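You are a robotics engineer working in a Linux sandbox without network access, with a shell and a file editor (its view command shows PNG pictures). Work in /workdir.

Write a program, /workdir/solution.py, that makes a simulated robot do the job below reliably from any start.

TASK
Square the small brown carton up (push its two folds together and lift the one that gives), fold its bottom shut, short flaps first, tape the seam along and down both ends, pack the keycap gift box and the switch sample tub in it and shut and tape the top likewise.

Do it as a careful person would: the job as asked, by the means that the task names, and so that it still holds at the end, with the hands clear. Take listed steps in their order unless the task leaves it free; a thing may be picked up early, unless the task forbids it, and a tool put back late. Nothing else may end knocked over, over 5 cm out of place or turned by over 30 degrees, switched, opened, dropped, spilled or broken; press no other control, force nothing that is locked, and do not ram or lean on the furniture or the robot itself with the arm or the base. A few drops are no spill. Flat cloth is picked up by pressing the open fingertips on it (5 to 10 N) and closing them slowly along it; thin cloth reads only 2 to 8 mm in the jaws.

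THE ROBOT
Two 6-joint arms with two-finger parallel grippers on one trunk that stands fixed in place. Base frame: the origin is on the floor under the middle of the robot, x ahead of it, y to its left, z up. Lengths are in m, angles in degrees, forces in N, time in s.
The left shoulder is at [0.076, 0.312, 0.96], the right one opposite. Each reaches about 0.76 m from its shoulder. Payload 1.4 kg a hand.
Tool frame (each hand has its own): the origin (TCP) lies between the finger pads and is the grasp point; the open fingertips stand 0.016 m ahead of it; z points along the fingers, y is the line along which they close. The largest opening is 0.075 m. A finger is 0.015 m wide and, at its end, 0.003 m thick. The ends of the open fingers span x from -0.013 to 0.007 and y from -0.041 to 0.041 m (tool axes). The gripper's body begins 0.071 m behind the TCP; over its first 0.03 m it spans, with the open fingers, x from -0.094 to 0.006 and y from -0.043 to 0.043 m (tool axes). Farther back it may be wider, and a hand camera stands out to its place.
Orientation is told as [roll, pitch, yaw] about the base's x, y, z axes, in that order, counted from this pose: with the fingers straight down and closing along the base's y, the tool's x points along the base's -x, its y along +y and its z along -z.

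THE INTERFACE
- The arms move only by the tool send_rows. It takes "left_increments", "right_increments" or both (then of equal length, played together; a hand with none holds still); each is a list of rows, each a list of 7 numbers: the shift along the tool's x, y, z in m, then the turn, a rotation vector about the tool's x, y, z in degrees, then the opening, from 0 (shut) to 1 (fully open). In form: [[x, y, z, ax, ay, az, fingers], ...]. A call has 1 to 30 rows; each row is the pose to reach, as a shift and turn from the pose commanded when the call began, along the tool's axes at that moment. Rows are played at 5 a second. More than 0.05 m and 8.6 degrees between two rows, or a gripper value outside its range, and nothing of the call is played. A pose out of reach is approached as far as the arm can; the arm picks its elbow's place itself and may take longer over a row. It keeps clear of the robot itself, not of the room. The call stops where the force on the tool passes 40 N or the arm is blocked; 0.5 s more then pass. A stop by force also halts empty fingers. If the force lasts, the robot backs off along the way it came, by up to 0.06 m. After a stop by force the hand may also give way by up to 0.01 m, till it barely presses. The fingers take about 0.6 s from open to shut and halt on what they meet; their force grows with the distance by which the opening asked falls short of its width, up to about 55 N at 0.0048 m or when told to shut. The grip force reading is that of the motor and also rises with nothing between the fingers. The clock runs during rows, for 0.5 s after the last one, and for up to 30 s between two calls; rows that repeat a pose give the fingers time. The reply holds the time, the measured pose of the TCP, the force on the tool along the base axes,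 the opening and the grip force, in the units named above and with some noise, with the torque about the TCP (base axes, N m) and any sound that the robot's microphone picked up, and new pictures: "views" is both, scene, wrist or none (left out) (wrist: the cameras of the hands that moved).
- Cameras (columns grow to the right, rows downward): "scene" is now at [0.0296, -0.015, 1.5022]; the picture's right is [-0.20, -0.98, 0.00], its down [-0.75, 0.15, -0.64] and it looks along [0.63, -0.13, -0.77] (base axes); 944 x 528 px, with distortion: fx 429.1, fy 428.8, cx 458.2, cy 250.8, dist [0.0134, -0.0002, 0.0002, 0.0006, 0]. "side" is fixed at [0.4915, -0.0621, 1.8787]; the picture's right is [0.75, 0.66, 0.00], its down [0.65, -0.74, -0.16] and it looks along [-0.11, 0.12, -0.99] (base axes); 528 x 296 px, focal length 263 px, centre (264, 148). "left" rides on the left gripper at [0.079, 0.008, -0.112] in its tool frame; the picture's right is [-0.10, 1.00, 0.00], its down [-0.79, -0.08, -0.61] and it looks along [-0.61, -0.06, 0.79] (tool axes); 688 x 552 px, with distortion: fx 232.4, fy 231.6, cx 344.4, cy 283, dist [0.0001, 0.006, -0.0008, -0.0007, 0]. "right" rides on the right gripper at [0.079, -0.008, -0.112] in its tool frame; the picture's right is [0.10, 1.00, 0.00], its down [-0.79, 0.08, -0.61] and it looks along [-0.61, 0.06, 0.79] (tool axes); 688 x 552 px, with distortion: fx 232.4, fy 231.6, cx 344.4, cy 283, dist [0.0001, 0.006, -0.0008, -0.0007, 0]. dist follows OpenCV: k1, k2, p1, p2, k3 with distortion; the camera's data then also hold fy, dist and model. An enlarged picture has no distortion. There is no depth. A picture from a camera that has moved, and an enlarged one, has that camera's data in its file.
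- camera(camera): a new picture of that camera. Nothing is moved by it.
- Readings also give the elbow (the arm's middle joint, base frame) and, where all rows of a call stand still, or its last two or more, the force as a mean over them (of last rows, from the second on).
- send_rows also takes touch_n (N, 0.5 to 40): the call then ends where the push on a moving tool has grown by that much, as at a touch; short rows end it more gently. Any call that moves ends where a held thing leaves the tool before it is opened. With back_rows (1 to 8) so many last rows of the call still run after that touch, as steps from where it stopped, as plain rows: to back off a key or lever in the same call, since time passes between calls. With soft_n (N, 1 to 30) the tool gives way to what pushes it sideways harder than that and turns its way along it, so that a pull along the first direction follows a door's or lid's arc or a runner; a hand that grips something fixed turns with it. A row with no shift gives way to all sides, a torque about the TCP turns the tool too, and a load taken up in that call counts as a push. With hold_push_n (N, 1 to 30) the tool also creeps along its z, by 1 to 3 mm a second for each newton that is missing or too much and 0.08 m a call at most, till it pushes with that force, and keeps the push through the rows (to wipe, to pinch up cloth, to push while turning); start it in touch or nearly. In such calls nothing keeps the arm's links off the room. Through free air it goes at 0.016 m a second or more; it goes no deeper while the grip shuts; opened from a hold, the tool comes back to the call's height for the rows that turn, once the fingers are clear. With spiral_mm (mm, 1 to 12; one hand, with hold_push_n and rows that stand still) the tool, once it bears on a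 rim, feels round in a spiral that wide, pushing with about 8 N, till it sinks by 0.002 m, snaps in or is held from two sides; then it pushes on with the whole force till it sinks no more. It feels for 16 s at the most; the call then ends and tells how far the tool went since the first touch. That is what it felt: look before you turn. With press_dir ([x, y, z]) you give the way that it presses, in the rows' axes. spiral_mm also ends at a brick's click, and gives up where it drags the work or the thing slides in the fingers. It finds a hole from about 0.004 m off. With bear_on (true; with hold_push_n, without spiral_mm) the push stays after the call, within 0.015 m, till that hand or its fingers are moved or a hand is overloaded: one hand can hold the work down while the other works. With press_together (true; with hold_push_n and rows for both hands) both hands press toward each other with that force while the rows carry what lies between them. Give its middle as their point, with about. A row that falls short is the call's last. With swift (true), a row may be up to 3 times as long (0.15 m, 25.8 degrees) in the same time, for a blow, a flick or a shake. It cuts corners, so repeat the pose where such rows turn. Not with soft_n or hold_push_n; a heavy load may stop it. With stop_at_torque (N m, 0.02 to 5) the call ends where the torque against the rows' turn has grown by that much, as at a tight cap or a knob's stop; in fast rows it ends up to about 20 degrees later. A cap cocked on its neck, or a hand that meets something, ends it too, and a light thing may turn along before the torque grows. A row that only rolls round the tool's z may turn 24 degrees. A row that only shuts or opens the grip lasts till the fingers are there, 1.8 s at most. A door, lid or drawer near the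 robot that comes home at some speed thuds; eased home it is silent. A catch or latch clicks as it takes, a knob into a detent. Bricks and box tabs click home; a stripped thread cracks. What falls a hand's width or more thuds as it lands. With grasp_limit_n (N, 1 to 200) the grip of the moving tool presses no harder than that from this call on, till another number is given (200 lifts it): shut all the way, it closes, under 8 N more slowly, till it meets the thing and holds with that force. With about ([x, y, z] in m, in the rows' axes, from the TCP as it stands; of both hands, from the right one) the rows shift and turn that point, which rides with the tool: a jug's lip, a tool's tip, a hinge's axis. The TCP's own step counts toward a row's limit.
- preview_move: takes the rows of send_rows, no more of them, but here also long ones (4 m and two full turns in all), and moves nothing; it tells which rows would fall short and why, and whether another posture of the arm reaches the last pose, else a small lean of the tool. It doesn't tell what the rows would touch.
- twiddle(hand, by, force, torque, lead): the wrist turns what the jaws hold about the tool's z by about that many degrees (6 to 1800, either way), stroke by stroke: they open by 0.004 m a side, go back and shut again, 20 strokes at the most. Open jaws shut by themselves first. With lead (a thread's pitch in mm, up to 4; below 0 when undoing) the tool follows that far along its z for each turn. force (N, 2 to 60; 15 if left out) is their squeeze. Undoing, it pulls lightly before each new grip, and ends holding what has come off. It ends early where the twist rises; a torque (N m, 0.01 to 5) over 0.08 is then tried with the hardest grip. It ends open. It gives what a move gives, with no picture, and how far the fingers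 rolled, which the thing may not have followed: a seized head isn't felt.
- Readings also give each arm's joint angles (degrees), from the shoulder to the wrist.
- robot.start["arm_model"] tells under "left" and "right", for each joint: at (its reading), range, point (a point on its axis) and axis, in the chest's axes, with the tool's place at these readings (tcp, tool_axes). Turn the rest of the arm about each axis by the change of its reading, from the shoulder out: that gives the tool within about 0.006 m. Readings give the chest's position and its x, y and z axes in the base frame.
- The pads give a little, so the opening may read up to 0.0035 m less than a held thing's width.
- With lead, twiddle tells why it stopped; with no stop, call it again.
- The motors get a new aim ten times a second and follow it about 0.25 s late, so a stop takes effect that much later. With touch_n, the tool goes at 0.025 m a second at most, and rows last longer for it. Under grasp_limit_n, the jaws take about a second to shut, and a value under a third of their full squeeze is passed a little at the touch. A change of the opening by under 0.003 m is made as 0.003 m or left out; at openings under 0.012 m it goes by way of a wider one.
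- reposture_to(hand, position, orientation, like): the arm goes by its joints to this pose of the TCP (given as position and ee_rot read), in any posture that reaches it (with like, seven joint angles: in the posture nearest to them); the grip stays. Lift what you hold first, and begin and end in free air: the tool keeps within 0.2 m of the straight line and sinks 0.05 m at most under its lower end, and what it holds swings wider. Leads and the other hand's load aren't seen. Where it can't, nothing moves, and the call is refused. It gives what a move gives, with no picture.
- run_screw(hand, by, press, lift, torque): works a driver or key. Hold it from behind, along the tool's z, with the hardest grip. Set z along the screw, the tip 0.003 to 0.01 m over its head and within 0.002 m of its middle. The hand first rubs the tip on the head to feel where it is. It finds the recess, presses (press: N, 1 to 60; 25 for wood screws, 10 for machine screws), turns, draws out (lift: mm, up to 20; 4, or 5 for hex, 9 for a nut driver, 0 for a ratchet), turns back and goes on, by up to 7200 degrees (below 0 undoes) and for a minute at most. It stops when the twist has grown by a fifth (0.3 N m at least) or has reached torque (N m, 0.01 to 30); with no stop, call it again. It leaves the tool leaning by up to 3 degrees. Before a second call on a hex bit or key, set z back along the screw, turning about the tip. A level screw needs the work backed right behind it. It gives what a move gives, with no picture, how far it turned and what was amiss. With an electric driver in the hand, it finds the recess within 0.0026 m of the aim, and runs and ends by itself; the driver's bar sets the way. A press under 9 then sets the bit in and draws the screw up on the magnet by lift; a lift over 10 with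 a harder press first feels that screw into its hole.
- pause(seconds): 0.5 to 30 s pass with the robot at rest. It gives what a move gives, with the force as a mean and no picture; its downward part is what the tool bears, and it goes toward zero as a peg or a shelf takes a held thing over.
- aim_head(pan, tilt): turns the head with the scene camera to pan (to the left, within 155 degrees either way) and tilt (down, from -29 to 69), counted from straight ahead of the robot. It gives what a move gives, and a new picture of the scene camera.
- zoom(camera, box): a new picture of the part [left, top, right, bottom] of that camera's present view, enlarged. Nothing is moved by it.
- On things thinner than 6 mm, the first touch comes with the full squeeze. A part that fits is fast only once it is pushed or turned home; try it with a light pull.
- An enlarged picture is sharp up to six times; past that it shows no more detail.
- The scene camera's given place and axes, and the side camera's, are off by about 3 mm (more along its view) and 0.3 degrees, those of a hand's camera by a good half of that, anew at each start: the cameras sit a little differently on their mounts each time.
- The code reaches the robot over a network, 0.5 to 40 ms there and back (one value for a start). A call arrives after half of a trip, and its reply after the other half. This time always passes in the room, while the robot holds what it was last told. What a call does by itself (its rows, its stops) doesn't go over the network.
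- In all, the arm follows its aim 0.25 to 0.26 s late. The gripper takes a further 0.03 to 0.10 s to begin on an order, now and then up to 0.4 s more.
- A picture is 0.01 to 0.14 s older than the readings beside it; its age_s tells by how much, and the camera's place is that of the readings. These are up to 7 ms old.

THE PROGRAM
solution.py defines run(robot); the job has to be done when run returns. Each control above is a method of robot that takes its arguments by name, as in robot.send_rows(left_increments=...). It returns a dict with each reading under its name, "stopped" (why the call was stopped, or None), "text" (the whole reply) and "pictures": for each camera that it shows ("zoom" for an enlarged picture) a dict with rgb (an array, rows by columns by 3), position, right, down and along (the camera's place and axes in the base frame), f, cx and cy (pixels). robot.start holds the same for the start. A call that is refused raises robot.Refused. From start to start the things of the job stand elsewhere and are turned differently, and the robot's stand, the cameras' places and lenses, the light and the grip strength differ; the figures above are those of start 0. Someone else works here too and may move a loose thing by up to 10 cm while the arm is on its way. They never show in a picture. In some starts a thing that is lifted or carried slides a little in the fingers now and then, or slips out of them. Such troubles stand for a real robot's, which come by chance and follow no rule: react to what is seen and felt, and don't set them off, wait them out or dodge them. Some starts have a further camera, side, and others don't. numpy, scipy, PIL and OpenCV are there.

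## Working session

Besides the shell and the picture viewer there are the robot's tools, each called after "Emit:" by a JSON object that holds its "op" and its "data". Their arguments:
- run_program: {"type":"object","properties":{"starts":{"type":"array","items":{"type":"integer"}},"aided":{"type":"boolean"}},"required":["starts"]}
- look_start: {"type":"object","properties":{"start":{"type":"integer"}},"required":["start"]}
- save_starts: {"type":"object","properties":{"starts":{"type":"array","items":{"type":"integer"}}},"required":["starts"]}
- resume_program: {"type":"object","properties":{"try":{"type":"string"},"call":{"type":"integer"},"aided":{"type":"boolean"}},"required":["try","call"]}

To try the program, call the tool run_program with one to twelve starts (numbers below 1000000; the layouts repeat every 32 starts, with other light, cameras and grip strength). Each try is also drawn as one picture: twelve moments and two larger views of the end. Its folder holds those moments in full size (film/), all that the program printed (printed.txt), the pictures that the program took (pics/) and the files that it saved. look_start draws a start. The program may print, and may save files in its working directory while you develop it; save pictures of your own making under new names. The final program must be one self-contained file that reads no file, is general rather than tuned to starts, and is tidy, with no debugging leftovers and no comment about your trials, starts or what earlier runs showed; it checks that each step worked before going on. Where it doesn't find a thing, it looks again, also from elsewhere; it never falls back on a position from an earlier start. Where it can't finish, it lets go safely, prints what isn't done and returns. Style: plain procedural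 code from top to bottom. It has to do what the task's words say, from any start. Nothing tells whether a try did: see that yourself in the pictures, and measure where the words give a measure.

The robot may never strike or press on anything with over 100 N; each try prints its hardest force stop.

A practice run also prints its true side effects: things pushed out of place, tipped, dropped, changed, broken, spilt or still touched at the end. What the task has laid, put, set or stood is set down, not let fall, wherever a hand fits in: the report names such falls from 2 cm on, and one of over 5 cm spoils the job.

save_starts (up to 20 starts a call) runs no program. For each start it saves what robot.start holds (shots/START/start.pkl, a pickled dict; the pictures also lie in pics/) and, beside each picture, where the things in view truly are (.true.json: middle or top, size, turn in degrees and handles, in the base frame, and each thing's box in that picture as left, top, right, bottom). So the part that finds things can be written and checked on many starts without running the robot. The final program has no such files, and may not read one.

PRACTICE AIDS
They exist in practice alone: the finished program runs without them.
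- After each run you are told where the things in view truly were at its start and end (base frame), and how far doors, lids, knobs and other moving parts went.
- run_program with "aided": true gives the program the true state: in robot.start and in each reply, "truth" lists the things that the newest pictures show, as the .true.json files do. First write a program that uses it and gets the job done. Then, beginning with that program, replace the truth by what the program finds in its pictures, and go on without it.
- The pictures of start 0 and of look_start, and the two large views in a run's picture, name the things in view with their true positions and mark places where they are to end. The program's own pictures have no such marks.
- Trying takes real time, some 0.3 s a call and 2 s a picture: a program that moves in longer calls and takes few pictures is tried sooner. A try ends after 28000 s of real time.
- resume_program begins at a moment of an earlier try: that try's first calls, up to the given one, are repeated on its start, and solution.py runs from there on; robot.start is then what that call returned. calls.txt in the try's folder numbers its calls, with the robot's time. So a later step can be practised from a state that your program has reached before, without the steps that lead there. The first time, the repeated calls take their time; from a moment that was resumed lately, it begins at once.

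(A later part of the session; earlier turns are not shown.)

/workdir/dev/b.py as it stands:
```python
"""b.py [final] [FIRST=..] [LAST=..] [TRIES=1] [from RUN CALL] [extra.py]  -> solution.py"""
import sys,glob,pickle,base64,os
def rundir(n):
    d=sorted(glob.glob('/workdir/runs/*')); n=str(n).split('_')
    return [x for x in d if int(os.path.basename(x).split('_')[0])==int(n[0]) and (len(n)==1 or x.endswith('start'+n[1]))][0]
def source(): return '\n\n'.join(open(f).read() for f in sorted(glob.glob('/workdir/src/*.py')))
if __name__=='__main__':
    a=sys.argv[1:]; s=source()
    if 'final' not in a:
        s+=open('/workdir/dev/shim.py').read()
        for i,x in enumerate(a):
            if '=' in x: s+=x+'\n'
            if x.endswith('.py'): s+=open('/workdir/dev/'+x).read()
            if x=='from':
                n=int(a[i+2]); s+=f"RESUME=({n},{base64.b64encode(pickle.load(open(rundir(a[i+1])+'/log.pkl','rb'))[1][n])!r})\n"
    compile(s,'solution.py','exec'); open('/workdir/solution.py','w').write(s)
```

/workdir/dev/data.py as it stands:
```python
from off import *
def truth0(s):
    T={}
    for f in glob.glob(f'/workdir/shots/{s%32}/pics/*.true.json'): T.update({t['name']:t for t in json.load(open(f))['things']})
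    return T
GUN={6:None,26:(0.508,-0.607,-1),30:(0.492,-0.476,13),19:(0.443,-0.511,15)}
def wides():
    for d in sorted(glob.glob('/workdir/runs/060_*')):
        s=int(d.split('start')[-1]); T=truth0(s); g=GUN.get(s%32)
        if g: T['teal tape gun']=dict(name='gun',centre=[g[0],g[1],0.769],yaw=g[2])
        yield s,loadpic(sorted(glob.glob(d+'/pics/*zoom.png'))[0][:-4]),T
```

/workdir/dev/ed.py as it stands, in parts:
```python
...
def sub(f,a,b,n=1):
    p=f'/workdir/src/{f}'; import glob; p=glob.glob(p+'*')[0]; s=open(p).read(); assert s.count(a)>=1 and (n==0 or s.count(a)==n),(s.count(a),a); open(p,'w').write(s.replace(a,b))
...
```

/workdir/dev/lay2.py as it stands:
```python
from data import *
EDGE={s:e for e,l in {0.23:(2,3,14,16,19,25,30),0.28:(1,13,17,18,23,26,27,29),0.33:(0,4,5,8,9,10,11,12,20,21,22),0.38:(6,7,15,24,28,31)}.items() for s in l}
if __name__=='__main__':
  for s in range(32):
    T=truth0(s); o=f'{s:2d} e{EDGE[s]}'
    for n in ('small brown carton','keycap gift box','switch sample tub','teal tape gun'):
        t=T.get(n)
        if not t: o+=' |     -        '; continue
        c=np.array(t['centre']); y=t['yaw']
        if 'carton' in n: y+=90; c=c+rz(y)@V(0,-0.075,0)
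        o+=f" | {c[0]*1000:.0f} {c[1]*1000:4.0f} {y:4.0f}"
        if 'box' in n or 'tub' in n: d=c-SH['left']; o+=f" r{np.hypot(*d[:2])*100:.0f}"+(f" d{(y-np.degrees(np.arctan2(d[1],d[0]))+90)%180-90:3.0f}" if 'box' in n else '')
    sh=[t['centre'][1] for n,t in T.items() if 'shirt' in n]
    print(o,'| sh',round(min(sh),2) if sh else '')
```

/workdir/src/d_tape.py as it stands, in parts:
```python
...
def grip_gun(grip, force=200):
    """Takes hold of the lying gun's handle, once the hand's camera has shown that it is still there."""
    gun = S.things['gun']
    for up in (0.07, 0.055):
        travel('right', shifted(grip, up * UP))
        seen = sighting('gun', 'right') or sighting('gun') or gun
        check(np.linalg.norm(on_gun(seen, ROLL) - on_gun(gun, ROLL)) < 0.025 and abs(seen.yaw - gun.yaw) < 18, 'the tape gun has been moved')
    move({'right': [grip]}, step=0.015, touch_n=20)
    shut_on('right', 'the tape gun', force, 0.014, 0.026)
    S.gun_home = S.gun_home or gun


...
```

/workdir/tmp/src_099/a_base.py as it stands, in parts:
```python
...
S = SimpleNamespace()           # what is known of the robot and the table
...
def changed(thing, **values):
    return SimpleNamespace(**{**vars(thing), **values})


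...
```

```bash
cd /workdir; cat dev/kin.py; cat dev/shim.py; cat src/e_run.py; cat dev/ed.py
```

```text
"""kin.py START...: kinematic run of src with stubbed vision; prints the least margin / clearances for each step"""
import os,sys,time,traceback
from b import source
from data import truth0
from lay2 import EDGE
exec(compile(source(),'src','exec'))
NS=SimpleNamespace; R={}
CARTON={9:(.505,-.2,0),11:(.505,-.1,0),21:(.48,-.2,0)}
GUN={1:(536,-525,7),2:(444,-441,10),4:(543,-441,9),5:(564,-544,1),6:(569,-601,10),9:(548,-551,15),10:(564,-421,8),11:(571,-457,2),12:(531,-577,0),13:(505,-635,11),15:(604,-599,4),19:(443,-511,15),20:(532,-531,9),21:(578,-596,4),22:(563,-546,3),24:(666,-616,11),31:(660,-600,12)}
def layout(s):
    T=truth0(s); o={}; t=T.get('small brown carton')
    x,y,yaw=CARTON[s] if not t else (*(np.array(t['centre'])+rz(t['yaw']+90)@vec(0,-0.075,0))[:2],t['yaw']+90)
    o['carton']=NS(x=x,y=y,yaw=yaw,shear=2,lying=True,sealed=False,far=0,left=0,near=0,right=0)
    for n,l in (('gift box','keycap gift box'),('tub','switch sample tub'),('gun','teal tape gun')):
        t=T.get(l); o[n]=NS(x=t['centre'][0],y=t['centre'][1],yaw=t['yaw']) if t else NS(x=EDGE[s]+0.26,y=y-0.34,yaw=10)
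    if s in GUN: o['gun']=NS(x=GUN[s][0]/1000,y=GUN[s][1]/1000,yaw=GUN[s][2])
    return o
def call(control,**k):
    if control=='send_rows':
        n=0
        for h in HANDS:
            rows=k.get(h+'_increments')
            if rows is None: continue
            a,A=np.zeros(3),np.eye(3); n=len(rows)
            for w in rows:
                b,B=np.array(w[:3]),turn_by(w[3:6]); assert np.linalg.norm(b-a)<0.05 and np.linalg.norm(turn_of(B@A.T))<8.6,'long row'; a,A=b,B
        R['t']+=0.2*n+0.5
    R['t']+=k.get('seconds',0); S.heard+='rip rip snap'
    return {'stopped':None,'text':''}
_send=send
def send(rows,**k):
    for i in range(0,len(next(iter(rows.values())))):
        B={h:balls(h,rows[h][i] if h in rows else aim_of(h)) for h in HANDS}; who=[f.name for f in traceback.extract_stack() if f.filename=='src' and f.name not in('move','set_jaws')][-1]
        def note(key,v):
            if v<R['low'].get((key,who),9e9): R['low'][key,who]=v
        note('arms',gap_between(*B.values())*1000-20)
        for h in rows:
            note('reach'+h[0],margin(h,rows[h][i])-3); gs=[(gap_to_block(B[h],*b),j) for j,b in enumerate(blocks(S.things)) if j]; g,j=min(gs); note('room'+h[0]+str(j)+('' if g>0.008 else f"b{np.argmin([gap_to_block(B[h][i:i+1],*blocks(S.things)[j]) for i in range(len(B[h]))])}/{len(B[h])}"),g*1000-8)
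            if who not in('pick_up','pack','release','put_down','leave_inside'):
                for n in S.things:
                    if n!='carton' and n!=S.held[h] and not(who in('set_aside','put_down') and np.hypot(*(at(S.things[n],0)-rows[h][i][0])[:2])<0.01) and not(n=='gun' and 'gun' in who): note(n[:3]+h[0],gap_to_block(B[h],*block_of(n))*1000-8)
    _send(rows,**k)
reading=lambda h:S.sent[h]
jaws=lambda h:0.05
def shut_on(h,*a): set_jaws(h,0)
holds=lambda h:True
def sighting(name,hand=None,turn=0,**spans): return changed(S.things[name],in_view=1,**({'shear':30} if turn==4 else {}))
NOISE=int(os.environ.get('NOISE',0)); _sight=sighting
def sighting(name,hand=None,turn=0,**spans):
    t=_sight(name,hand,turn,**spans)
    if NOISE and name=='carton' and not hasattr(t,'seen%d'%R['i']) and 'check_unmoved' not in [f.name for f in traceback.extract_stack()] and R['i'] not in(2,):
        t=changed(t,x=t.x+G.normal()*0.005,y=t.y+G.normal()*0.005,yaw=t.yaw+G.normal()*2,**{'seen%d'%R['i']:1})
    return t
def recognise(*g): S.things['carton']=g[-1]; return g[-1]
def hub_in_hand(): return vec(0,0,-0.006*(S.held['right']=='gun')*(NOISE%2))
def seen_inside(c,n,g): R['si']=R.get('si',0)+1; return changed(g,y=g.y+0.006*(R['si']%2))
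def check_tape(c): pass
_check=check
def check(g,c): _check(g or 'fingertips do not' in c or 'roller does not' in c,c)
def lower(hand,most): move({hand:[shifted(aim_of(hand),-0.03*UP)]})
for s in map(int,sys.argv[1:]) if sys.argv[1:] else range(32):
    S.things,S.edge,S.gun_home,S.heard,S.tries=layout(s),EDGE[s]+0.005,None,'',0; S.tape=None; S.error={h:np.zeros(14) for h in HANDS}; S.opening=dict.fromkeys(HANDS,1); S.held,S.load=dict.fromkeys(HANDS),{h:[] for h in HANDS}
    if NOISE:
        G=np.random.default_rng(NOISE*100+s); off=G.normal(size=2)*0.005; S.edge=EDGE[s]+off[0]+G.uniform(0.002,0.008)
        for n,t in S.things.items(): S.things[n]=changed(t,x=t.x+off[0],y=t.y+off[1])
        S.error={h:np.r_[G.normal(size=6)*[.5,.7,.7,2.5,2.5,3.5],G.normal(size=3)*0.007,np.zeros(5)] for h in HANDS}
    S.sent={h:(vec(0.17,0.58*SIDE[h],1.03),rpy(0,-10,65*SIDE[h])) for h in HANDS}; R['t']=0; o=[]; t0=time.time()
    for i,(w,f) in enumerate(STEPS):
        if i==0: continue
        R['low']={}; R['i']=i
        if i>int(os.environ.get('LAST',99)): break
        try: f()
        except Exception as e: o.append(f'\n    {i} FAIL {e} '+str([f'{x.name}' for x in traceback.extract_tb(e.__traceback__) if x.filename=='src'])); break
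        finally: o+=[f'{i}:{k[0]}@{k[1]}={v:.0f}' for k,v in R['low'].items() if v<(-6 if k[0]=='arms' else 0) and k[1]!='travel']
    print(s,EDGE[s],f"t{R['t']:.0f}",*o,*([f'{n[:3]} {S.things[n].x:.3f},{S.things[n].y:.3f}' for n in ITEMS if n in S.things]),flush=True)


# ======== DEV SHIM
import pickle, time, base64, traceback
np.set_printoptions(precision=4, suppress=True, linewidth=200)
D = SimpleNamespace(n=0, log=[], known={}, states={}, step=0, pics=0, after={})
LONG = {'carton': 'small brown carton', 'gift box': 'keycap gift box', 'tub': 'switch sample tub', 'gun': 'teal tape gun'}
_call, _sighting, _solve = call, sighting, solve_error
_print, QUIET, _logf = print, False, open('log.txt', 'w')
def print(*a, **k):
    _print(*a, file=_logf, flush=True); t = ' '.join(map(str, a))
    if not QUIET or t.startswith(('While', 'EXC', 'GAVE', 'Not done', '== END', '!')) or '>>' in t: _print(f'({D.step}:{D.n}) ' * QUIET + t)
def state():
    d = {k: v for k, v in vars(S).items() if k not in ('robot', 'reply', 'head')}
    if hasattr(S, 'head'): d['head'] = {**S.head, 'rgb': S.head['rgb'].shape}
    return pickle.dumps((d, D.step, D.known))
def call(control, **kw):
    D.states[D.n] = D.states.get(D.n) or state()
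    t0 = time.time(); D.n += 1; r = _call(control, **kw)
    D.known.update({t['name']: {**t, 'n': D.n} for t in r.get('truth') or [] if 'shirt' not in t['name']})
    D.log.append((D.n, control, kw, {k: v for k, v in r.items() if k != 'pictures'}, time.time() - t0, [f.name for f in traceback.extract_stack()[-6:-1]]))
    odd = [l[:200] for l in r['text'].split('\n') if l.startswith(('stopped', 'the ', 'left hand', 'right hand')) and 'stops so far' not in l]
    if odd and not r.get('stopped'): print(f'[{D.n}] >>', odd)
    return r
def status():
    return ' '.join(''.join(w[0] for w in n.replace('back', 'K').split()[3:]) + f"={t['now']:.0f}" for n, t in sorted(D.known.items(), key=lambda a: a[0].split()[::-1]) if 'moves' in t and abs(t['now']) > 1.5)
def true_of(name):
    t = D.known.get(LONG[name])
    if not t or t['n'] != D.n: return ''
    c, yaw = np.array(t['centre']), t['yaw']
    if name == 'carton':
        w = D.known.get('small brown carton left wall', {}).get('now', 2); yaw += 90; g = S.things['carton']
        if g.lying and not g.sealed: c = c - 0.075 * cos(w) * heading(yaw + 90)
        elif not g.lying:
            if g.sealed: yaw += 180
            c = c + 0.0768 * heading(yaw - (90 - w)); yaw = wrap(yaw, 180)
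    return f" T {c[0]*1000:.0f},{c[1]*1000:.0f},{c[2]*1000:.0f} y{yaw:.0f}" + (f" t{t['tilt']}" if t['tilt'] else '') + (' ' + status() if name == 'carton' else '')
_fit = fit
def fit(picture, name, guess, window, turn, spans={}):
    t = _fit(picture, name, guess, window, turn, spans); D.log.append((D.n, 'fit', name, guess, t, spans, picture['shown'].shape, cv2.imencode('.png', picture['shown'])[1], {k: picture[k] for k in ('position', 'right', 'down', 'along')}, S.edge))
    if name in S.things or name != 'carton': tr = true_of(name)
    else: tr = ''
    print(f"[{D.n}] {'w ' if 'reading' in picture else ''}{name} {t.x*1000:.0f},{t.y*1000:.0f} y{t.yaw:.0f}", *(f'{k[0]}{getattr(t, k):.0f}' for k in spans), f"v{t.in_view:.2f} e{t.edges:.2f} c{t.colour:.2f}".replace('0.', '.') + tr)
    return t
def solve_error(hand, views, scene):
    m = _solve(hand, views, scene); print(hand, (S.error[hand] * np.repeat([1, 1000, 1], [6, 6, 2])).round(1), round(m, 2)); return m
def show(tag, *hands):
    f = lambda v, n=0: ','.join(f'{x:.{n}f}' for x in v)
    for h in hands: print(f"[{D.n}] {tag} {h[0]} tip={f(tip_of(h)*1000)} d={f((tool(h)[0]-aim_of(h)[0])*1000)} F={f(S.reply[h+'_wrist_force'])} o={jaws(h)*1000:.1f}")
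def peek(tag='', cam='scene'):
    call('camera', camera=cam); print(f'[{D.n}] {tag}', true_of('carton'))
FIRST, LAST, RESUME, BODY, TRIES, EVERY, CAMS, STOP, BOX = 0, 99, None, None, 3, 1, [], 9999, [300,150,660,352]
def run(robot):
    begin(robot); first = FIRST
    if RESUME:
        D.n, blob = RESUME; d, step, D.known = pickle.loads(base64.b64decode(blob)); vars(S).update(d); first = FIRST or step
        S.head = {**S.head, 'rgb': np.zeros(S.head['rgb'], np.uint8)}
    try:
        if BODY: S.tries = 0; BODY()
        for D.step in range(first, min(LAST + 1, len(STEPS))):
            words, step = STEPS[D.step]; D.states[D.n] = state(); print(f"== {D.step} [{D.n}] t{S.reply['t']:.0f} {words}")
            if TRIES == 1: S.tries = 0; step()
            elif not attempt(words, step): print('GAVE UP'); break
            if D.step in (10, 11, 12) and all(LONG[n] in D.known for n in LONG):
                t = D.known[LONG['carton']]; Y = rz(t['yaw'] + 90); c = np.array(t['centre']) - 0.0768 * Y[:, 0]
                if D.step == 12: print('! in carton', *(f"{n} {(1000 * Y.T @ (np.array(D.known[LONG[n]]['centre']) - c)).round()} y{wrap(D.known[LONG[n]]['yaw'] - t['yaw'], 180):.0f} n{D.known[LONG[n]]['n']}" for n in ITEMS), status())
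        else: D.step += 1; print(f"== END [{D.n}] t{S.reply['t']:.0f}")
    except Exception as e:
        print('EXC', repr(e), [f'{f.name}:{f.lineno}' for f in traceback.extract_tb(e.__traceback__)][1:])
    finally:
        D.states[D.n] = state(); pickle.dump((D.log, D.states), open('log.pkl', 'wb'))
# ---------------------------------------------------------------- the job

STEPS = (('looking round', survey),
         ('making room', make_room),
         ('squaring the carton up', square_up),
         ('standing the carton bottom up', stand_up),
         ("folding the bottom's short flaps", fold_short_flaps),
         ('turning the carton for taping', turn_for_taping),
         ('turning the tape gun', ready_gun),
         ('shutting and taping the bottom', shut_and_tape),
         ('tipping the carton over', tip_over),
         ('standing the carton upright', stand_up),
         ('packing the gift box', pack_gift_box),
         ('packing the tub', pack_tub),
         ("folding the top's short flaps", fold_short_flaps),
         ('turning the carton for taping', turn_for_taping),
         ('shutting and taping the top', shut_and_tape),
         ('putting the tape gun back', put_gun_back))


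def over_carton(hand):
    return gap_to_block(np.array([[*tip_of(hand)[:2], TABLE + 0.05, 0]]), *block_of('carton')) < -0.025


def set_down(hand):
    """Puts the gun or an item back where it was taken, or lowers the carton."""
    p, R, _ = aim = aim_of(hand)
    if S.held[hand] == 'gun':
        move({hand: [raised(hand, aim, 0.08)]}, step=0.01)
        lay_gun_down()
    elif S.held[hand] in ITEMS:
        if over_carton(hand):
            move({hand: [raised(hand, aim, max(0, TABLE + 0.22 - p[2]))]}, step=0.012)
        put_down(S.held[hand], S.taken_at)
    else:
        drop = min(p[2] + R[2] @ ball[:3] for ball in S.load[hand]) - TABLE
        move({hand: [shifted(aim, -max(drop, 0) * UP)]}, step=0.01)


def back_away(hand):
    """Opens the jaws if they grip, and draws the hand back along its fingers till it is clear."""
    if S.held[hand] or jaws(hand) > 0.075 * S.opening[hand] + 0.002:
        release(hand, 0.82)
    for step in range(8):
        if aside(hand) or step > 1 and clearance(hand, aim_of(hand)) > 0.015:
            break
        way = [raised(hand, shifted(aim_of(hand), back=back), up) for back, up in ((0.03, 0.005), (0.015, 0.025), (0, 0.03))]
        move({hand: [max(way, key=lambda pose: min(2, margin(hand, pose)))]}, step=0.015)


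def let_go():
    """Sets down what the hands hold and takes them away."""
    call('pause', seconds=2)
    name, (x, y, _) = S.held['left'], tip_of('left')
    if name in ITEMS and not holds('left'):
        S.things[name] = changed(S.things[name], x=x, y=y)
        if S.things['carton'].sealed and not S.things['carton'].lying and over_carton('left'):
            del S.things[name]      # it has slipped into the carton
    laden = [hand for hand in HANDS if holds(hand)]
    actions = list(itertools.product((back_away, stand_by), (hand for hand in HANDS if hand not in laden)))
    for action, hand in actions + list(itertools.product((set_down, back_away, stand_by), laden)):
        try:
            action(hand)
        except Trouble as trouble:
            print(f'While letting go: {trouble}.')


def attempt(words, step):
    for S.tries in range(4):
        try:
            step()
            return True
        except Trouble as trouble:
            print(f'While {words}: {trouble}.')
            let_go()
    return False


def begin(robot):
    S.robot, S.reply, S.heard, S.things, S.edge = robot, robot.start, '', {}, 0.2
    S.gun_home = S.tape = None
    S.error = {hand: np.zeros(14) for hand in HANDS}
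    S.sent = {hand: reading(hand) for hand in HANDS}
    S.opening = {hand: min(1, jaws(hand) / 0.075) for hand in HANDS}
    S.held, S.load, S.least = dict.fromkeys(HANDS), {hand: [] for hand in HANDS}, dict.fromkeys(HANDS, 0)


def run(robot):
    begin(robot)
    for done, (words, step) in enumerate(STEPS):
        if not attempt(words, step):
            print('Not done: ' + ', '.join(words for words, _ in STEPS[done:]) + '.')
            return
    print('The carton is packed and taped shut.')
"""helpers for editing src"""
def sub(f,a,b,n=1):
    p=f'/workdir/src/{f}'; import glob; p=glob.glob(p+'*')[0]; s=open(p).read(); assert s.count(a)>=1 and (n==0 or s.count(a)==n),(s.count(a),a); open(p,'w').write(s.replace(a,b))
def cut(f,a,b,new):
    import glob; p=glob.glob(f'/workdir/src/{f}*')[0]; s=open(p).read(); i=s.index(a); j=s.index(b,i+1) if b else len(s); open(p,'w').write(s[:i]+new+s[j:])
```

```bash
cd /workdir; sed -n 1,95p tmp/src_099/d_tape.py; grep -h "w gun" runs/099*/log.txt runs/093*/log.txt | head -120
```

```text
# ---------------------------------------------------------------- the tape gun

# The grip for taping, in the gun's axes: the hand's camera is toward the roller.
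GUN_GRIP, GUN_HAND = vec(-0.045, -0.0175, 0), rpy(0, -20, 0) @ rz(180)
GUN_WEIGHT, GUN_BALANCE = 3.6, vec(0.035, -0.003, 0)


def gun_pose(roller, G, force=0 * UP, weight=GUN_WEIGHT):
    """The right hand's pose that has the roller here, pushing with this force; G has the gun's axes."""
    return loaded('right', (roller + G @ (GUN_GRIP - ROLLER), G @ GUN_HAND, 0),
                  (weight * UP, roller + G @ (GUN_BALANCE - ROLLER)), (force, roller))


def on_gun(gun, point):
    return at(gun, TABLE + SIZE['gun'][2] / 2) + rz(gun.yaw) @ point


def steering_grip(gun):
    """A grip with the hand's camera away from the roller, leaning so far and so far back that it reaches the gun's own place."""
    def grip(gun, k):
        return on_gun(gun, vec(-0.07 - 0.055 * k * k, -0.0175, -0.003)), rpy(0, -28 - 22 * k, gun.yaw), 0.6

    home = S.gun_home or gun
    return grip(gun, next((k for k in np.arange(0, 1, 0.1) if margin('right', grip(home, k), shifted(grip(home, k), 0.07 * UP)) > 8), 1))


def taping_grip(gun):
    return on_gun(gun, GUN_GRIP), rz(gun.yaw) @ GUN_HAND, 0.6


def grip_gun(grip_of):
    """Takes hold of the lying gun's handle, once the hand's camera has shown that it is still there."""
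    def still_there(up):
        travel('right', shifted(grip_of(gun), up * UP))
        seen = sighting('gun', 'right') or sighting('gun')
        return seen is None or np.linalg.norm(on_gun(seen, ROLL) - on_gun(gun, ROLL)) < 0.025 and abs(seen.yaw - gun.yaw) < 18

    gun = find('gun')
    if not (still_there(0.07) and still_there(0.055)):
        stand_by('right')
        gun = find('gun')
        travel('right', shifted(grip_of(gun), 0.055 * UP))
    move({'right': [grip_of(gun)]}, step=0.015, touch_n=20)
    shut_on('right', 'the tape gun', 200, 0.014, 0.026)
    return gun


def leave_gun():
    release('right', 0.6)
    move({'right': [shifted(aim_of('right'), back=0.07)]})


def steer_gun(gun, goal):
    """Slides the gun, held by its handle, over the table."""
    rolls = [on_gun(thing, ROLL) for thing in (gun, goal)]
    way = []
    for k in np.linspace(0, 1, 12):
        yaw = gun.yaw + k * (goal.yaw - gun.yaw)
        x, y, _ = rolls[0] + k * (rolls[1] - rolls[0]) - rz(yaw) @ ROLL
        way.append(shifted(steering_grip(changed(gun, x=x, y=y, yaw=yaw)), 0.003 * UP * (k < 1), opening=0))
    move({'right': way})
    S.things['gun'] = goal
    leave_gun()
    stand_by('right')
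    gun = find('gun')
    check(apart(gun, goal) < 0.025 and abs(gun.yaw - goal.yaw) < 12, 'the tape gun did not come along')


def ready_gun():
    """Turns the gun on the table so that the hand can take it the way it is used."""
    def spare(gun):
        return margin('right', taping_grip(gun), shifted(taping_grip(gun), 0.09 * UP))

    def turned(yaw):
        x, y, _ = roll - rz(yaw) @ ROLL
        return changed(gun, x=x, y=y, yaw=yaw)

    if spare(find('gun')) > 7:
        return
    gun = grip_gun(steering_grip)
    S.gun_home = S.gun_home or gun
    roll = vec(min(0.5, S.edge + 0.19), max(-0.52, on_gun(gun, ROLL)[1]), 0)
    steer_gun(gun, max(map(turned, range(30, 100, 5)), key=lambda goal: min(16, spare(goal), margin('right', steering_grip(goal))) - 0.01 * goal.yaw))


def hub_in_hand():
    """How far the right hand's camera sees the hub of the held gun's roll from its proper place, in the gun's axes."""
    picture, (p, R) = corrected('right', wrist_picture('right')), tool('right')
    G = R @ GUN_HAND.T
    hub = p + G @ (ROLL + 0.026 * UP - GUN_GRIP)
    grid = ground(np.arange(-0.06, 0.03, 0.0003), np.arange(-0.05, 0.05, 0.0003)) * vec(1, 1, 0)
    teal = cv2.remap(np.float32(picture['rgb'] @ vec(-1, 1, 0)), np.float32(project(picture, hub + grid @ G.T)), None, cv2.INTER_LINEAR)
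    _, patches = cv2.connectedComponents(np.uint8(cv2.GaussianBlur(teal, (0, 0), 1.5) > 0.4 * np.percentile(teal, 75)))
    check(patches[200, 167], 'the tape gun has slipped in the hand')
    least, most = (end(grid[patches == patches[200, 167]], axis=0) for end in (np.min, np.max))
[182] w gun 543,-441 y11 v.66 e.83 c.85 T 544,-441,769 y10
[184] w gun 542,-441 y10 v.62 e.75 c.82 T 544,-441,769 y10
[232] w gun 483,-454 y49 v.45 e.71 c.45 T 482,-454,769 y44
[234] w gun 483,-453 y49 v.44 e.75 c.47 T 482,-454,769 y44
[439] w gun 489,-454 y50 v.45 e.73 c.44 T 485,-455,769 y44
[441] w gun 485,-453 y49 v.44 e.65 c.46 T 485,-455,769 y44
[492] w gun 484,-457 y44 v.70 e.82 c.74 T 483,-456,769 y44
[494] w gun 484,-456 y44 v.65 e.71 c.76 T 483,-456,769 y44
[182] w gun 568,-572 y1 v.67 e.86 c.64 T 569,-560,769 y1
[184] w gun 563,-569 y2 v.62 e.74 c.68 T 569,-560,769 y1
[232] w gun 479,-550 y33 v.45 e.76 c.39 T 477,-539,769 y29
[234] w gun 471,-539 y12 v.45 e.79 c.40 T 477,-539,769 y29
[251] w gun 474,-653 y-3 v.15 e.69 c.01
[257] w gun 473,-644 y1 v.15 e.68 c.01
[263] w gun 508,-577 y-1 v.08 e.90 c.02
[199] w gun 569,-601 y12 v.62 e.69 c.85 T 573,-600,769 y10
[201] w gun 571,-599 y13 v.58 e.61 c.84 T 573,-600,769 y10
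[249] w gun 473,-544 y17 v.44 e.84 c.44 T 485,-545,769 y29
[251] w gun 471,-541 y13 v.44 e.86 c.46 T 485,-545,769 y29
[458] w gun 482,-551 y39 v.45 e.83 c.44 T 482,-543,769 y29
[460] w gun 471,-541 y18 v.44 e.84 c.46 T 482,-543,769 y29
[511] w gun 480,-543 y27 v.63 e.84 c.81 T 482,-539,769 y28
[513] w gun 468,-549 y27 v.66 e.71 c.79 T 482,-539,769 y28
[185] w gun 652,-516 y6 v.63 e.69 c.80 T 649,-515,769 y4
[187] w gun 654,-529 y0 v.59 e.53 c.76 T 649,-515,769 y4
[264] w gun 485,-541 y46 v.45 e.80 c.50 T 481,-532,769 y39
[266] w gun 483,-539 y44 v.45 e.75 c.55 T 481,-532,769 y39
[183] w gun 547,-543 y10 v.62 e.89 c.90 T 544,-541,769 y10
[185] w gun 553,-542 y10 v.54 e.80 c.86 T 544,-541,769 y10
[233] w gun 481,-545 y32 v.45 e.92 c.38 T 480,-543,769 y29
[235] w gun 482,-545 y33 v.45 e.92 c.40 T 480,-543,769 y29
[442] w gun 477,-535 y15 v.46 e.89 c.36 T 482,-540,769 y28
[444] w gun 483,-541 y30 v.45 e.90 c.39 T 482,-540,769 y28
[495] w gun 475,-531 y30 v.63 e.56 c.75 T 478,-535,769 y27
[498] w gun 475,-533 y29 v.59 e.70 c.77 T 478,-535,769 y27
[191] w gun 563,-554 y15 v.63 e.82 c.84 T 557,-553,769 y15
[193] w gun 563,-554 y15 v.59 e.78 c.81 T 557,-553,769 y15
[241] w gun 484,-551 y39 v.49 e.75 c.41 T 478,-550,769 y34
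[243] w gun 479,-546 y30 v.45 e.76 c.42 T 478,-550,769 y34
[449] w gun 478,-547 y36 v.50 e.74 c.42 T 475,-549,769 y33
[451] w gun 479,-548 y38 v.48 e.73 c.43 T 475,-549,769 y33
[501] w gun 486,-542 y32 v.62 e.73 c.77 T 475,-547,769 y32
[503] w gun 473,-542 y35 v.64 e.60 c.74 T 475,-547,769 y32
[166] w gun 568,-426 y8 v.66 e.80 c.78 T 561,-420,769 y8
[168] w gun 563,-426 y8 v.65 e.67 c.81 T 561,-420,769 y8
[216] w gun 482,-438 y44 v.45 e.87 c.31 T 474,-432,769 y40
[218] w gun 485,-438 y47 v.44 e.84 c.31 T 474,-432,769 y40
[454] w gun 480,-437 y43 v.45 e.86 c.30 T 473,-432,769 y39
[456] w gun 481,-437 y43 v.45 e.83 c.31 T 473,-432,769 y39
[507] w gun 496,-427 y38 v.60 e.75 c.60 T 471,-433,769 y38
[509] w gun 480,-439 y38 v.64 e.77 c.75 T 471,-433,769 y38
[192] w gun 576,-461 y3 v.65 e.77 c.78 T 574,-456,769 y3
[194] w gun 579,-461 y3 v.59 e.85 c.76 T 574,-456,769 y3
[242] w gun 480,-472 y37 v.46 e.82 c.41 T 479,-470,769 y39
[244] w gun 474,-466 y24 v.46 e.81 c.41 T 479,-470,769 y39
[450] w gun 486,-476 y49 v.49 e.78 c.42 T 477,-470,769 y39
[452] w gun 472,-465 y22 v.46 e.85 c.43 T 477,-470,769 y39
[502] w gun 481,-476 y37 v.68 e.77 c.68 T 474,-470,769 y38
[504] w gun 481,-476 y37 v.62 e.73 c.73 T 474,-470,769 y38
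[183] w gun 532,-582 y-0 v.63 e.84 c.79 T 529,-577,769 y1
[185] w gun 531,-583 y-0 v.59 e.84 c.78 T 529,-577,769 y1
[233] w gun 475,-551 y33 v.46 e.91 c.43 T 475,-550,769 y35
[235] w gun 479,-554 y43 v.44 e.94 c.44 T 475,-550,769 y35
[303] w gun 479,-549 y33 v.46 e.94 c.41 T 480,-547,769 y34
[305] w gun 479,-547 y32 v.45 e.91 c.44 T 480,-547,769 y34
[535] w gun 479,-549 y31 v.46 e.92 c.40 T 479,-548,769 y33
[537] w gun 473,-543 y19 v.46 e.93 c.43 T 479,-548,769 y33
[587] w gun 488,-553 y32 v.65 e.73 c.77 T 488,-547,769 y33
[589] w gun 487,-552 y32 v.60 e.76 c.76 T 488,-547,769 y33
[191] w gun 505,-643 y10 v.66 e.74 c.91 T 505,-635,769 y11
[193] w gun 509,-643 y10 v.63 e.78 c.84 T 505,-635,769 y11
[242] w gun 452,-554 y28 v.46 e.92 c.50 T 446,-552,769 y29
[244] w gun 445,-545 y12 v.46 e.93 c.50 T 446,-552,769 y29
[449] w gun 457,-560 y39 v.47 e.91 c.49 T 446,-554,769 y29
[451] w gun 453,-556 y30 v.45 e.92 c.50 T 446,-554,769 y29
[501] w gun 450,-562 y27 v.66 e.75 c.78 T 446,-555,769 y28
[503] w gun 448,-562 y27 v.62 e.66 c.75 T 446,-555,769 y28
[192] w gun 445,-547 y10 v.68 e.69 c.81 T 444,-541,769 y10
[194] w gun 447,-548 y10 v.60 e.62 c.76 T 444,-541,769 y10
[242] w gun 408,-547 y33 v.50 e.79 c.36 T 400,-542,769 y30
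[244] w gun 408,-546 y32 v.45 e.85 c.36 T 400,-542,769 y30
[467] w gun 408,-545 y33 v.49 e.81 c.36 T 399,-540,769 y29
[469] w gun 407,-544 y33 v.44 e.81 c.37 T 399,-540,769 y29
[519] w gun 407,-543 y28 v.63 e.71 c.75 T 399,-537,769 y29
[521] w gun 406,-544 y28 v.60 e.69 c.74 T 399,-537,769 y29
[183] w gun 600,-612 y4 v.67 e.84 c.80 T 600,-604,769 y4
[185] w gun 600,-613 y4 v.59 e.81 c.78 T 600,-604,769 y4
[233] w gun 481,-548 y32 v.46 e.90 c.40 T 480,-541,769 y29
[235] w gun 483,-549 y35 v.45 e.90 c.39 T 480,-541,769 y29
[474] w gun 480,-547 y34 v.50 e.88 c.40 T 478,-538,769 y29
[476] w gun 479,-545 y29 v.45 e.90 c.39 T 478,-538,769 y29
[527] w gun 473,-535 y31 v.63 e.62 c.73 T 476,-535,769 y28
[529] w gun 480,-542 y27 v.59 e.68 c.74 T 476,-535,769 y28
[191] w gun 456,-570 y7 v.67 e.79 c.78 T 457,-563,769 y8
[193] w gun 453,-571 y7 v.64 e.61 c.79 T 457,-563,769 y8
[241] w gun 407,-550 y34 v.50 e.79 c.29 T 405,-543,769 y30
[243] w gun 408,-550 y34 v.48 e.82 c.30 T 405,-543,769 y30
[455] w gun 405,-547 y34 v.49 e.79 c.28 T 403,-541,769 y30
[457] w gun 401,-543 y25 v.46 e.84 c.29 T 403,-541,769 y30
[514] w gun 413,-539 y29 v.61 e.78 c.76 T 402,-539,769 y29
[516] w gun 413,-539 y29 v.57 e.74 c.76 T 402,-539,769 y29
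[180] w gun 511,-613 y-0 v.67 e.82 c.67 T 508,-607,769 y-1
[182] w gun 511,-612 y-1 v.60 e.67 c.64 T 508,-607,769 y-1
[230] w gun 461,-551 y32 v.46 e.72 c.33 T 455,-545,769 y29
[232] w gun 461,-551 y33 v.45 e.75 c.34 T 455,-545,769 y29
[446] w gun 464,-549 y26 v.46 e.75 c.34 T 460,-545,769 y29
[448] w gun 466,-552 y33 v.45 e.70 c.34 T 460,-545,769 y29
[507] w gun 470,-554 y28 v.68 e.71 c.76 T 467,-547,769 y29
[509] w gun 469,-554 y28 v.62 e.69 c.75 T 467,-547,769 y29
[180] w gun 487,-453 y-2 v.65 e.81 c.84 T 492,-451,769 y-2
[182] w gun 486,-453 y-2 v.60 e.78 c.81 T 492,-451,769 y-2
[230] w gun 449,-471 y40 v.45 e.73 c.36 T 451,-467,769 y34
[232] w gun 446,-469 y36 v.45 e.78 c.38 T 451,-467,769 y34
[444] w gun 437,-458 y18 v.46 e.72 c.36 T 449,-465,769 y33
[446] w gun 437,-460 y20 v.45 e.76 c.33 T 449,-465,769 y33
[503] w gun 445,-464 y33 v.66 e.81 c.81 T 447,-462,769 y33
[505] w gun 449,-463 y32 v.59 e.75 c.79 T 447,-462,769 y33
[189] w gun 570,-493 y10 v.69 e.81 c.85 T 568,-491,769 y10
[191] w gun 565,-493 y10 v.65 e.73 c.85 T 568,-491,769 y10
[239] w gun 486,-505 y44 v.45 e.76 c.62 T 480,-503,769 y39
```

```bash
cd /workdir/dev; cat > e_.py <<'E'
from ed import *
sub('d',"and abs(seen.yaw - gun.yaw) < 18, 'the","and abs(seen.yaw - gun.yaw) < 30, 'the")
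E
python3 e_.py
python3 - <<'E'
s=open('kin.py').read()
s=s.replace("    return o\ndef call","    o['gun'].side=1\n    return o\ndef call")
s=s.replace("return changed(S.things[name],in_view=1,","return changed(S.things[name],in_view=1,edges=1,")
open('kin.py','w').write(s)
E
nproc; (for k in "0 1 2 3 4 5 6 7" "8 9 10 11 12 13 14 15" "16 17 18 19 20 21 22 23" "24 25 26 27 28 29 30 31"; do python3 kin.py $k > /workdir/tmp/kin_${k%% *}.txt 2>&1 & done; wait); cat /workdir/tmp/kin_{0,8,16,24}.txt | cut -c1-420
```

```text
2
0 0.33 t772
1 0.28 t773
2 0.23 t750 2:gunr@crack_open=-5 11:rooml4b25/37@pick_up=-0 11:rooml4b33/45@pick_up=-0
3 0.23 t754
4 0.33 t766
5 0.33 t763
6 0.38 t772
7 0.38 t771
8 0.33 t771
9 0.33 t765
10 0.33 t746
11 0.33 t765
12 0.33 t771
13 0.28 t775
14 0.23 t777
15 0.38 t779
16 0.23 t776
17 0.28 t770
18 0.28 t770
19 0.23 t750
20 0.33 t765
21 0.33 t769
22 0.33 t767 1:rooml1b24/45@pick_up=-0
23 0.28 t842 1:rooml4b33/45@put_down=-3 1:rooml4b25/37@put_down=-3 1:rooml4b25/37@pick_up=-3 1:rooml4b33/45@pick_up=-3 2:gifl@open_out=-4 2:tubl@open_out=-7 3:rooml4b25/37@pick_up=-3 3:rooml4b33/45@pick_up=-3 3:rooml4b33/45@put_down=-3 3:rooml4b25/37@put_down=-3 10:rooml4b25/37@pick_up=-3 10:rooml4b33/45@pick_up=-3
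24 0.38 t777
25 0.23 t770
26 0.28 t773
27 0.28 t766
28 0.38 t773
29 0.28 t770
30 0.23 t773
31 0.38 t785
```

```bash
cd /workdir; cat src/a_base.py
```

```text
"""Squares a flat carton up, tapes its bottom, packs two things in it and tapes its top.

Lengths are in m, angles in degrees, forces in N. All places are those that the scene camera
sees; each arm is first calibrated against that camera. A pose is (position, axes, opening).
"""
import itertools
from types import SimpleNamespace

import cv2
import numpy as np
from scipy.spatial.transform import Rotation

HANDS = ('left', 'right')
SIDE = {'left': 1, 'right': -1}
UP = np.array([0., 0., 1.])
FINGERS_DOWN = np.diag([-1., 1., -1.])
TABLE = 0.74                    # height of the table top
FREE_DEPTH = 0.345              # from the table's edge to the leaflet stands

# The carton: half spacings of its walls, their height, the flaps' length, the board's thickness.
HALF_LENGTH, HALF_WIDTH, HEIGHT, FLAP, BOARD = 0.1118, 0.0768, 0.101, 0.075, 0.0035
SIZE = {'gift box': (0.11, 0.052, 0.036), 'tub': (0.053, 0.053, 0.042), 'gun': (0.307, 0.125, 0.058)}

# The arms: joint ranges and joint stiffness (N m per degree).
LOW = np.array([-148., -88, 2, -88, 2, -118])
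HIGH = np.array([173., 118, 175, 88, 178, 118])
STIFFNESS = np.array([4.5, 4, 4, 0.18, 0.19, 0.18])

S = SimpleNamespace()           # what is known of the robot and the table


class Trouble(Exception):
    """A step did not do what it should."""


def check(good, complaint):
    if not good:
        raise Trouble(complaint)


# ---------------------------------------------------------------- geometry

def vec(*values):
    return np.array(values, float)


def unit(v):
    return v / np.linalg.norm(v)


def sin(a):
    return np.sin(np.radians(a))


def cos(a):
    return np.cos(np.radians(a))


def rx(a):
    c, s = cos(a), sin(a)
    return np.array([[1, 0, 0], [0, c, -s], [0, s, c]])


def ry(a):
    c, s = cos(a), sin(a)
    return np.array([[c, 0, s], [0, 1, 0], [-s, 0, c]])


def rz(a):
    c, s = cos(a), sin(a)
    return np.array([[c, -s, 0], [s, c, 0], [0, 0, 1]])


def turn_by(rotvec):
    return Rotation.from_rotvec(rotvec, degrees=True).as_matrix()


def turn_of(R):
    return Rotation.from_matrix(R).as_rotvec(degrees=True)


def rpy(roll, pitch, yaw):
    return rz(yaw) @ ry(pitch) @ rx(roll) @ FINGERS_DOWN


def heading(a):
    return vec(cos(a), sin(a), 0)


def bearing(v):
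    return np.degrees(np.arctan2(v[1], v[0]))


def wrap(a, period=360):
    return (a + period / 2) % period - period / 2


def axes(z, x):
    """Axes with this z, and with x as near to the given one as may be."""
    z = unit(z)
    x = unit(x - z * (x @ z))
    return np.column_stack([x, np.cross(z, x), z])


def at(thing, z):
    return vec(thing.x, thing.y, z)


def changed(thing, **values):
    return SimpleNamespace(**{**vars(thing), **values})


# ---------------------------------------------------------------- the arms

def shoulder(hand):
    return vec(0.06, 0.3 * SIDE[hand], 0.96)


def drawn_pose(hand, q):
    """The tool's pose at these joint angles, for an arm that is just as drawn."""
    s = -SIDE[hand]
    upper, fore, pitch = 90 - q[1], 103.76 - q[1] - q[2], q[1] + q[2] + q[3] - 90
    wrist = vec(0.02 + 0.264 * cos(upper) + 0.2522 * cos(fore) + 0.074 * cos(pitch), 0,
                0.264 * sin(upper) + 0.2522 * sin(fore) - 0.074 * sin(pitch))
    B = rz(s * q[0]) @ ry(pitch) @ rz(s * (90 - q[4]))
    R = axes(B[:, 0], B @ vec(0, sin(s * q[5]), -cos(s * q[5])))
    return shoulder(hand) + rz(s * q[0]) @ wrist + R @ vec(0.044, 0, 0.1664), R


def drawn_angles(hand, p, R):
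    """The inverse of drawn_pose; a pose too far off gives an elbow angle below its range."""
    s = -SIDE[hand]
    wrist = p - R @ vec(0.044, 0, 0.1664) - shoulder(hand)
    Q = rz(bearing(wrist)).T @ R
    side = np.degrees(np.arcsin(np.clip(Q[1, 2], -1, 1)))
    pitch = wrap(bearing((Q[0, 2], -Q[2, 2])) - 65) + 65
    a, b = np.hypot(*wrist[:2]) - 0.074 * cos(pitch) - 0.02, wrist[2] + 0.074 * sin(pitch)
    d = np.clip(np.hypot(a, b), 0.02, 0.516)
    q1 = 90 - bearing((a, b)) - np.degrees(np.arccos((0.264**2 + d * d - 0.2522**2) / (0.528 * d)))
    q2 = 193.76 - np.degrees(np.arccos((0.264**2 + 0.2522**2 - d * d) / (0.528 * 0.2522)))
    q2 -= 1000 * max(0, np.hypot(a, b) - d)
    x = (ry(pitch) @ rz(side)).T @ Q[:, 0]
    return vec(s * bearing(wrist), q1, q2, pitch - q1 - q2 + 90, 90 - s * side, s * bearing((-x[2], x[1])))


def pose_at(hand, q):
    """The tool's true pose at these joint readings."""
    p, R = drawn_pose(hand, q + S.error[hand][:6])
    return p + S.error[hand][6:9], R


def angles(hand, pose):
    """The joint readings at which the tool truly has this pose."""
    return drawn_angles(hand, pose[0] - S.error[hand][6:9], pose[1]) - S.error[hand][:6]


def margin(hand, *poses):
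    """Least angle that the poses leave to a joint's end or to the stretched elbow."""
    q = np.array([angles(hand, pose) for pose in poses])
    return min((q - LOW).min(), (HIGH - q).min(), q[:, 2].min() - 20)


def jacobian(hand, q):
    """Shift (m) and turn (degrees) of the tool for one degree of each joint."""
    p, R = pose_at(hand, q)
    near = [pose_at(hand, q + 0.01 * step) for step in np.eye(6)]
    return 100 * np.column_stack([np.r_[p1 - p, turn_of(R1 @ R.T)] for p1, R1 in near])


def loaded(hand, pose, *loads):
    """What to command so that the soft arm stands at the pose while it exerts (force, point) loads."""
    q = angles(hand, pose)
    wrench = sum(np.r_[np.degrees(force), np.cross(point - pose[0], force)] for force, point in loads)
    return (*pose_at(hand, q + jacobian(hand, q).T @ wrench / STIFFNESS), pose[2])


def fingertips(hand, tip, R, force=np.zeros(3), opening=0):
    """The pose that has the fingertips at tip, pushing with this force."""
    return loaded(hand, (tip - 0.016 * R[:, 2], R, opening), (force, tip))


def leaned(hand, tip, R, spare=12):
    """R, leant away from the shoulder by as little as brings the fingertips well within reach."""
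    axis = unit(np.cross(tip - shoulder(hand), UP))

    def reaches(lean):
        Q = turn_by(lean * axis) @ R
        q = angles(hand, (tip - 0.016 * Q[:, 2], Q))
        return q[2] > 20 + spare and q[3] < HIGH[3] - spare / 2

    if reaches(0):
        return R
    least, most = 0, 60
    for _ in range(9):
        lean = (least + most) / 2
        least, most = (least, lean) if reaches(lean) else (lean, most)
    return turn_by(most * axis) @ R


def shifted(pose, by=0, back=0, opening=None):
    """The pose moved by a vector and drawn back along the fingers."""
    return pose[0] + by - back * pose[1][:, 2], pose[1], pose[2] if opening is None else opening


def raised(hand, pose, by):
    """The pose so much higher, leant as far as is needed to reach it."""
    p, R, opening = pose
    return p + by * UP, leaned(hand, p + by * UP + 0.016 * R[:, 2], R, 8), opening


def reading(hand):
    return np.array(S.reply[hand + '_position']), rpy(*S.reply[hand + '_ee_rot'])


def tool(hand):
    return pose_at(hand, drawn_angles(hand, *reading(hand)))


def tip_of(hand):
    p, R = tool(hand)
    return p + 0.016 * R[:, 2]


def jaws(hand):
    return S.reply[hand + '_opening']


# ---------------------------------------------------------------- moving

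def call(control, **arguments):
    try:
        reply = getattr(S.robot, control)(**arguments)
    except S.robot.Refused as refusal:
        raise Trouble(f'{control} was refused: {refusal}')
    if 'left_position' in reply:
        S.reply = reply
    S.heard += str(reply.get('heard'))
    return reply


def aim_of(hand):
    """The pose last commanded."""
    return (*pose_at(hand, drawn_angles(hand, *S.sent[hand])), S.opening[hand])


def send(rows, **options):
    """Plays rows of poses, as many for each hand."""
    for hand in rows:
        check(margin(hand, *rows[hand]) > -1, f'the {hand} hand cannot reach')
    for first in range(0, len(next(iter(rows.values()))), 30):
        increments, ends = {}, {}
        for hand in rows:
            p0, R0 = S.sent[hand]
            poses = [(*drawn_pose(hand, angles(hand, pose)), pose[2]) for pose in rows[hand][first:first + 30]]
            increments[hand + '_increments'] = [np.r_[R0.T @ (p - p0), turn_of(R0.T @ R), np.clip(opening, 0, 1)].tolist() for p, R, opening in poses]
            ends[hand] = poses[-1]
        reply = call('send_rows', **increments, **options)
        for hand, (p, R, opening) in ends.items():
            S.sent[hand], S.opening[hand] = (p, R), opening
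        if reply['stopped']:
            S.sent = {hand: reading(hand) for hand in HANDS}
            raise Trouble(f"a move was stopped ({reply['stopped']})")
        for hand in rows:
            if hand + ' hand out of reach' in reply['text']:
                (p, R), goal = reading(hand), S.sent[hand][0]
                near = np.linalg.norm(p - goal) < 0.015
                S.sent[hand] = goal if near else p, R
                check(near, f'the {hand} hand fell short')


def move(ways, step=0.03, turn=7, **options):
    """Moves one hand or both, in step, along straight lines through their lists of poses."""
    rows = {hand: [] for hand in ways}
    for goals in zip(*ways.values()):
        legs = [((rows[hand] or [aim_of(hand)])[-1], goal) for hand, goal in zip(ways, goals)]
        count = 1 + int(max(max(np.linalg.norm(b[0] - a[0]) / step,
                                np.linalg.norm(turn_of(b[1] @ a[1].T)) / turn) for a, b in legs))
        for hand, (a, b) in zip(ways, legs):
            rows[hand] += [(a[0] + k * (b[0] - a[0]), turn_by(k * turn_of(b[1] @ a[1].T)) @ a[1],
                            a[2] + k * (b[2] - a[2])) for k in np.arange(1, count + 1) / count]
    send(rows, **options)


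def set_jaws(hand, opening, **options):
    send({hand: [shifted(aim_of(hand), opening=opening)]}, **options)


def balls(hand, pose, laden=True):
    """Balls (x, y, z, radius) that stand for the hand, what it holds and the arm."""
    p, R, opening = pose
    half = 0.0375 * opening
    own = [(-0.044, 0, -0.125, 0.036), (0.085, 0, -0.118, 0.02), (0.055, 0, -0.125, 0.01), (0.025, 0, -0.132, 0.01)]
    for s in (-1, 1):
        own += [(-0.003, s * (half + 0.0015), 0.014, 0.002)] + [(x, s * 0.035, -0.086, 0.018) for x in (-0.008, -0.044, -0.08)]
        own += [(x, s * min(0.043, half + 0.003 + 0.02 * k), 0.016 - 0.087 * k, 0)
                for k in (0.3, 0.6, 1) for x in (0.006, -0.013 - 0.081 * k)]
    own = np.array(own + (S.load[hand] if laden else []))
    q = angles(hand, pose)
    fore, pitch = 103.76 - q[1] - q[2], q[1] + q[2] + q[3] - 90
    elbow = vec(0.02 + 0.264 * sin(q[1]), 0, 0.264 * cos(q[1]))
    wrist = elbow + 0.2522 * vec(cos(fore), 0, sin(fore))
    bend = elbow + 0.06 * vec(cos(fore + 76), 0, sin(fore + 76))
    arm = [(*(wrist + ry(pitch) @ vec(0.074, 0, z)), 0.041) for z in (0, 0.05)] + [(*elbow, 0.055)]
    arm += [(*(bend + k * (wrist - bend)), 0.043) for k in np.linspace(0, 1, 7)]
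    arm = np.array(arm + [(*(k * elbow), 0.042) for k in (0.5, 0.67, 0.83)])
    return np.vstack([np.c_[p + own[:, :3] @ R.T, own[:, 3]],
                      np.c_[shoulder(hand) + arm[:, :3] @ rz(-SIDE[hand] * q[0]).T, arm[:, 3]]])


def gap_between(a, b):
    return (np.linalg.norm(a[:, None, :3] - b[None, :, :3], axis=2) - a[:, None, 3] - b[None, :, 3]).min()


def gap_to_block(a, middle, yaw, half):
    d = abs((a[:, :3] - middle) @ rz(yaw)) - half
    return (np.linalg.norm(np.maximum(d, 0), axis=1) + np.minimum(d.max(axis=1), 0) - a[:, 3]).min()


def block_of(name):
    """A block (middle, yaw, half size) round one of the things on the table."""
    thing = S.things[name]
    if name != 'carton':
        return at(thing, TABLE + SIZE[name][2] / 2), thing.yaw, np.array(SIZE[name]) / 2
    corners = np.vstack(carton_faces(thing)) @ rz(thing.yaw)
    return rz(thing.yaw) @ (corners.max(axis=0) + corners.min(axis=0)) / 2, thing.yaw, np.ptp(corners, axis=0) / 2


def blocks(but=()):
    """The table, the leaflet stands, the robot's plate and post, and the loose things."""
    low = max([S.edge + FREE_DEPTH] + [thing.x + 0.045 for thing in S.things.values()])
    steps = ((S.edge, 0.66, TABLE), (low, TABLE, 0.8), (low + 0.025, 0.8, 0.87), (S.edge + 0.395, 0.87, 0.965), (S.edge + 0.38, 0.965, 1.005))
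    fixed = [(vec(x + 0.5, 0, (foot + top) / 2), 0, vec(0.5, 2, (top - foot) / 2)) for x, foot, top in steps]
    fixed += [(vec(0, 0, 0.85), 0, vec(0.155, 0.41, 0.043)), (vec(-0.042, 0, 1.3), 0, vec(0.027, 0.027, 0.4))]
    return fixed + [block_of(name) for name in S.things if name not in but]


def other(hand):
    return HANDS[hand == 'left']


def travel(hand, goal, but=()):
    """Takes the hand to the goal by its joints, clear of the room and of the other arm."""
    check(margin(hand, goal) > 0, f'the {hand} hand cannot reach')
    start, obstacles, other_arm = aim_of(hand), blocks(but), balls(other(hand), aim_of(other(hand)))
    ends = [angles(hand, start), angles(hand, goal)]

    def clearance(pose):
        a = balls(hand, (*pose[:2], max(start[2], goal[2])))
        return min(gap_between(a, other_arm) - 0.02, *(gap_to_block(a, *block) for block in obstacles))

    tight = [(pose[0], clearance(pose) - 0.003) for pose in (start, goal)]

    def free(q0, q1):
        poses = (pose_at(hand, q) for q in np.linspace(q0, q1, int(abs(q1 - q0).max() / 4) + 2)[1:])
        return all(clearance(pose) > min(0.03, *(gap + 0.15 * np.linalg.norm(pose[0] - p) for p, gap in tight))
                   and margin(hand, pose) > -1 for pose in poses)

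    way = ends if free(*ends) else None
    trees, chance = [[ends[0]], [ends[1]]], np.random.default_rng(0)
    for i in range(400):
        if way is not None:
            break
        k = i % 2
        q = ends[k] + (0.3 + 0.01 * i) * (vec(0, -18, 4, 0, 0, 0) + chance.normal(size=6) * vec(10, 12, 15, 15, 12, 8))
        q = np.clip(q, np.maximum(LOW + 6, [-90, -90, 26, -90, 0, -180]), HIGH - 6)
        if free(ends[k], q):
            trees[k].append(q)
            way = next(([ends[k], q, far, ends[1 - k]][::1 - 2 * k] for far in trees[1 - k][:8] if free(q, far)), None)
    check(way is not None, f'there is no free way for the {hand} hand')
    rows = []
    for q0, q1 in zip(way, way[1:]):
        pace = max(np.linalg.norm((jacobian(hand, q) @ (q1 - q0) / vec(*[0.04] * 3, *[7.5] * 3)).reshape(2, 3), axis=1).max()
                   for q in np.linspace(q0, q1, 5))
        rows += [pose_at(hand, q) for q in np.linspace(q0, q1, int(pace) + 2)[1:]]
    send({hand: [(*pose, np.interp(i, [-1, min(2, len(rows) - 1)], [start[2], goal[2]])) for i, pose in enumerate(rows)]})
    if not S.load[hand] and np.linalg.norm(tool(hand)[0] - goal[0]) > 0.009:
        S.sent[hand] = reading(hand)
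        move({hand: [goal]}, step=0.01)


def park(*hands):
    """Takes the hands out of the scene camera's way."""
    for hand in hands:
        goal = vec(0.17, 0.58 * SIDE[hand], 1.03), rpy(0, -10, 65 * SIDE[hand]), S.opening[hand]
        if np.linalg.norm(aim_of(hand)[0] - goal[0]) > 0.03:
            travel(hand, goal)


def aside(hand):
    return SIDE[hand] * aim_of(hand)[0][1] > 0.39 and aim_of(hand)[0][2] > 1


def stand_by(*hands):
    """Takes the hands up and aside, clear of the carton."""
    for hand in hands:
        if not aside(hand):
            travel(hand, (vec(0.3, 0.42 * SIDE[hand], 1.02), rpy(0, -12, 15 * SIDE[hand]), S.opening[hand]))
```

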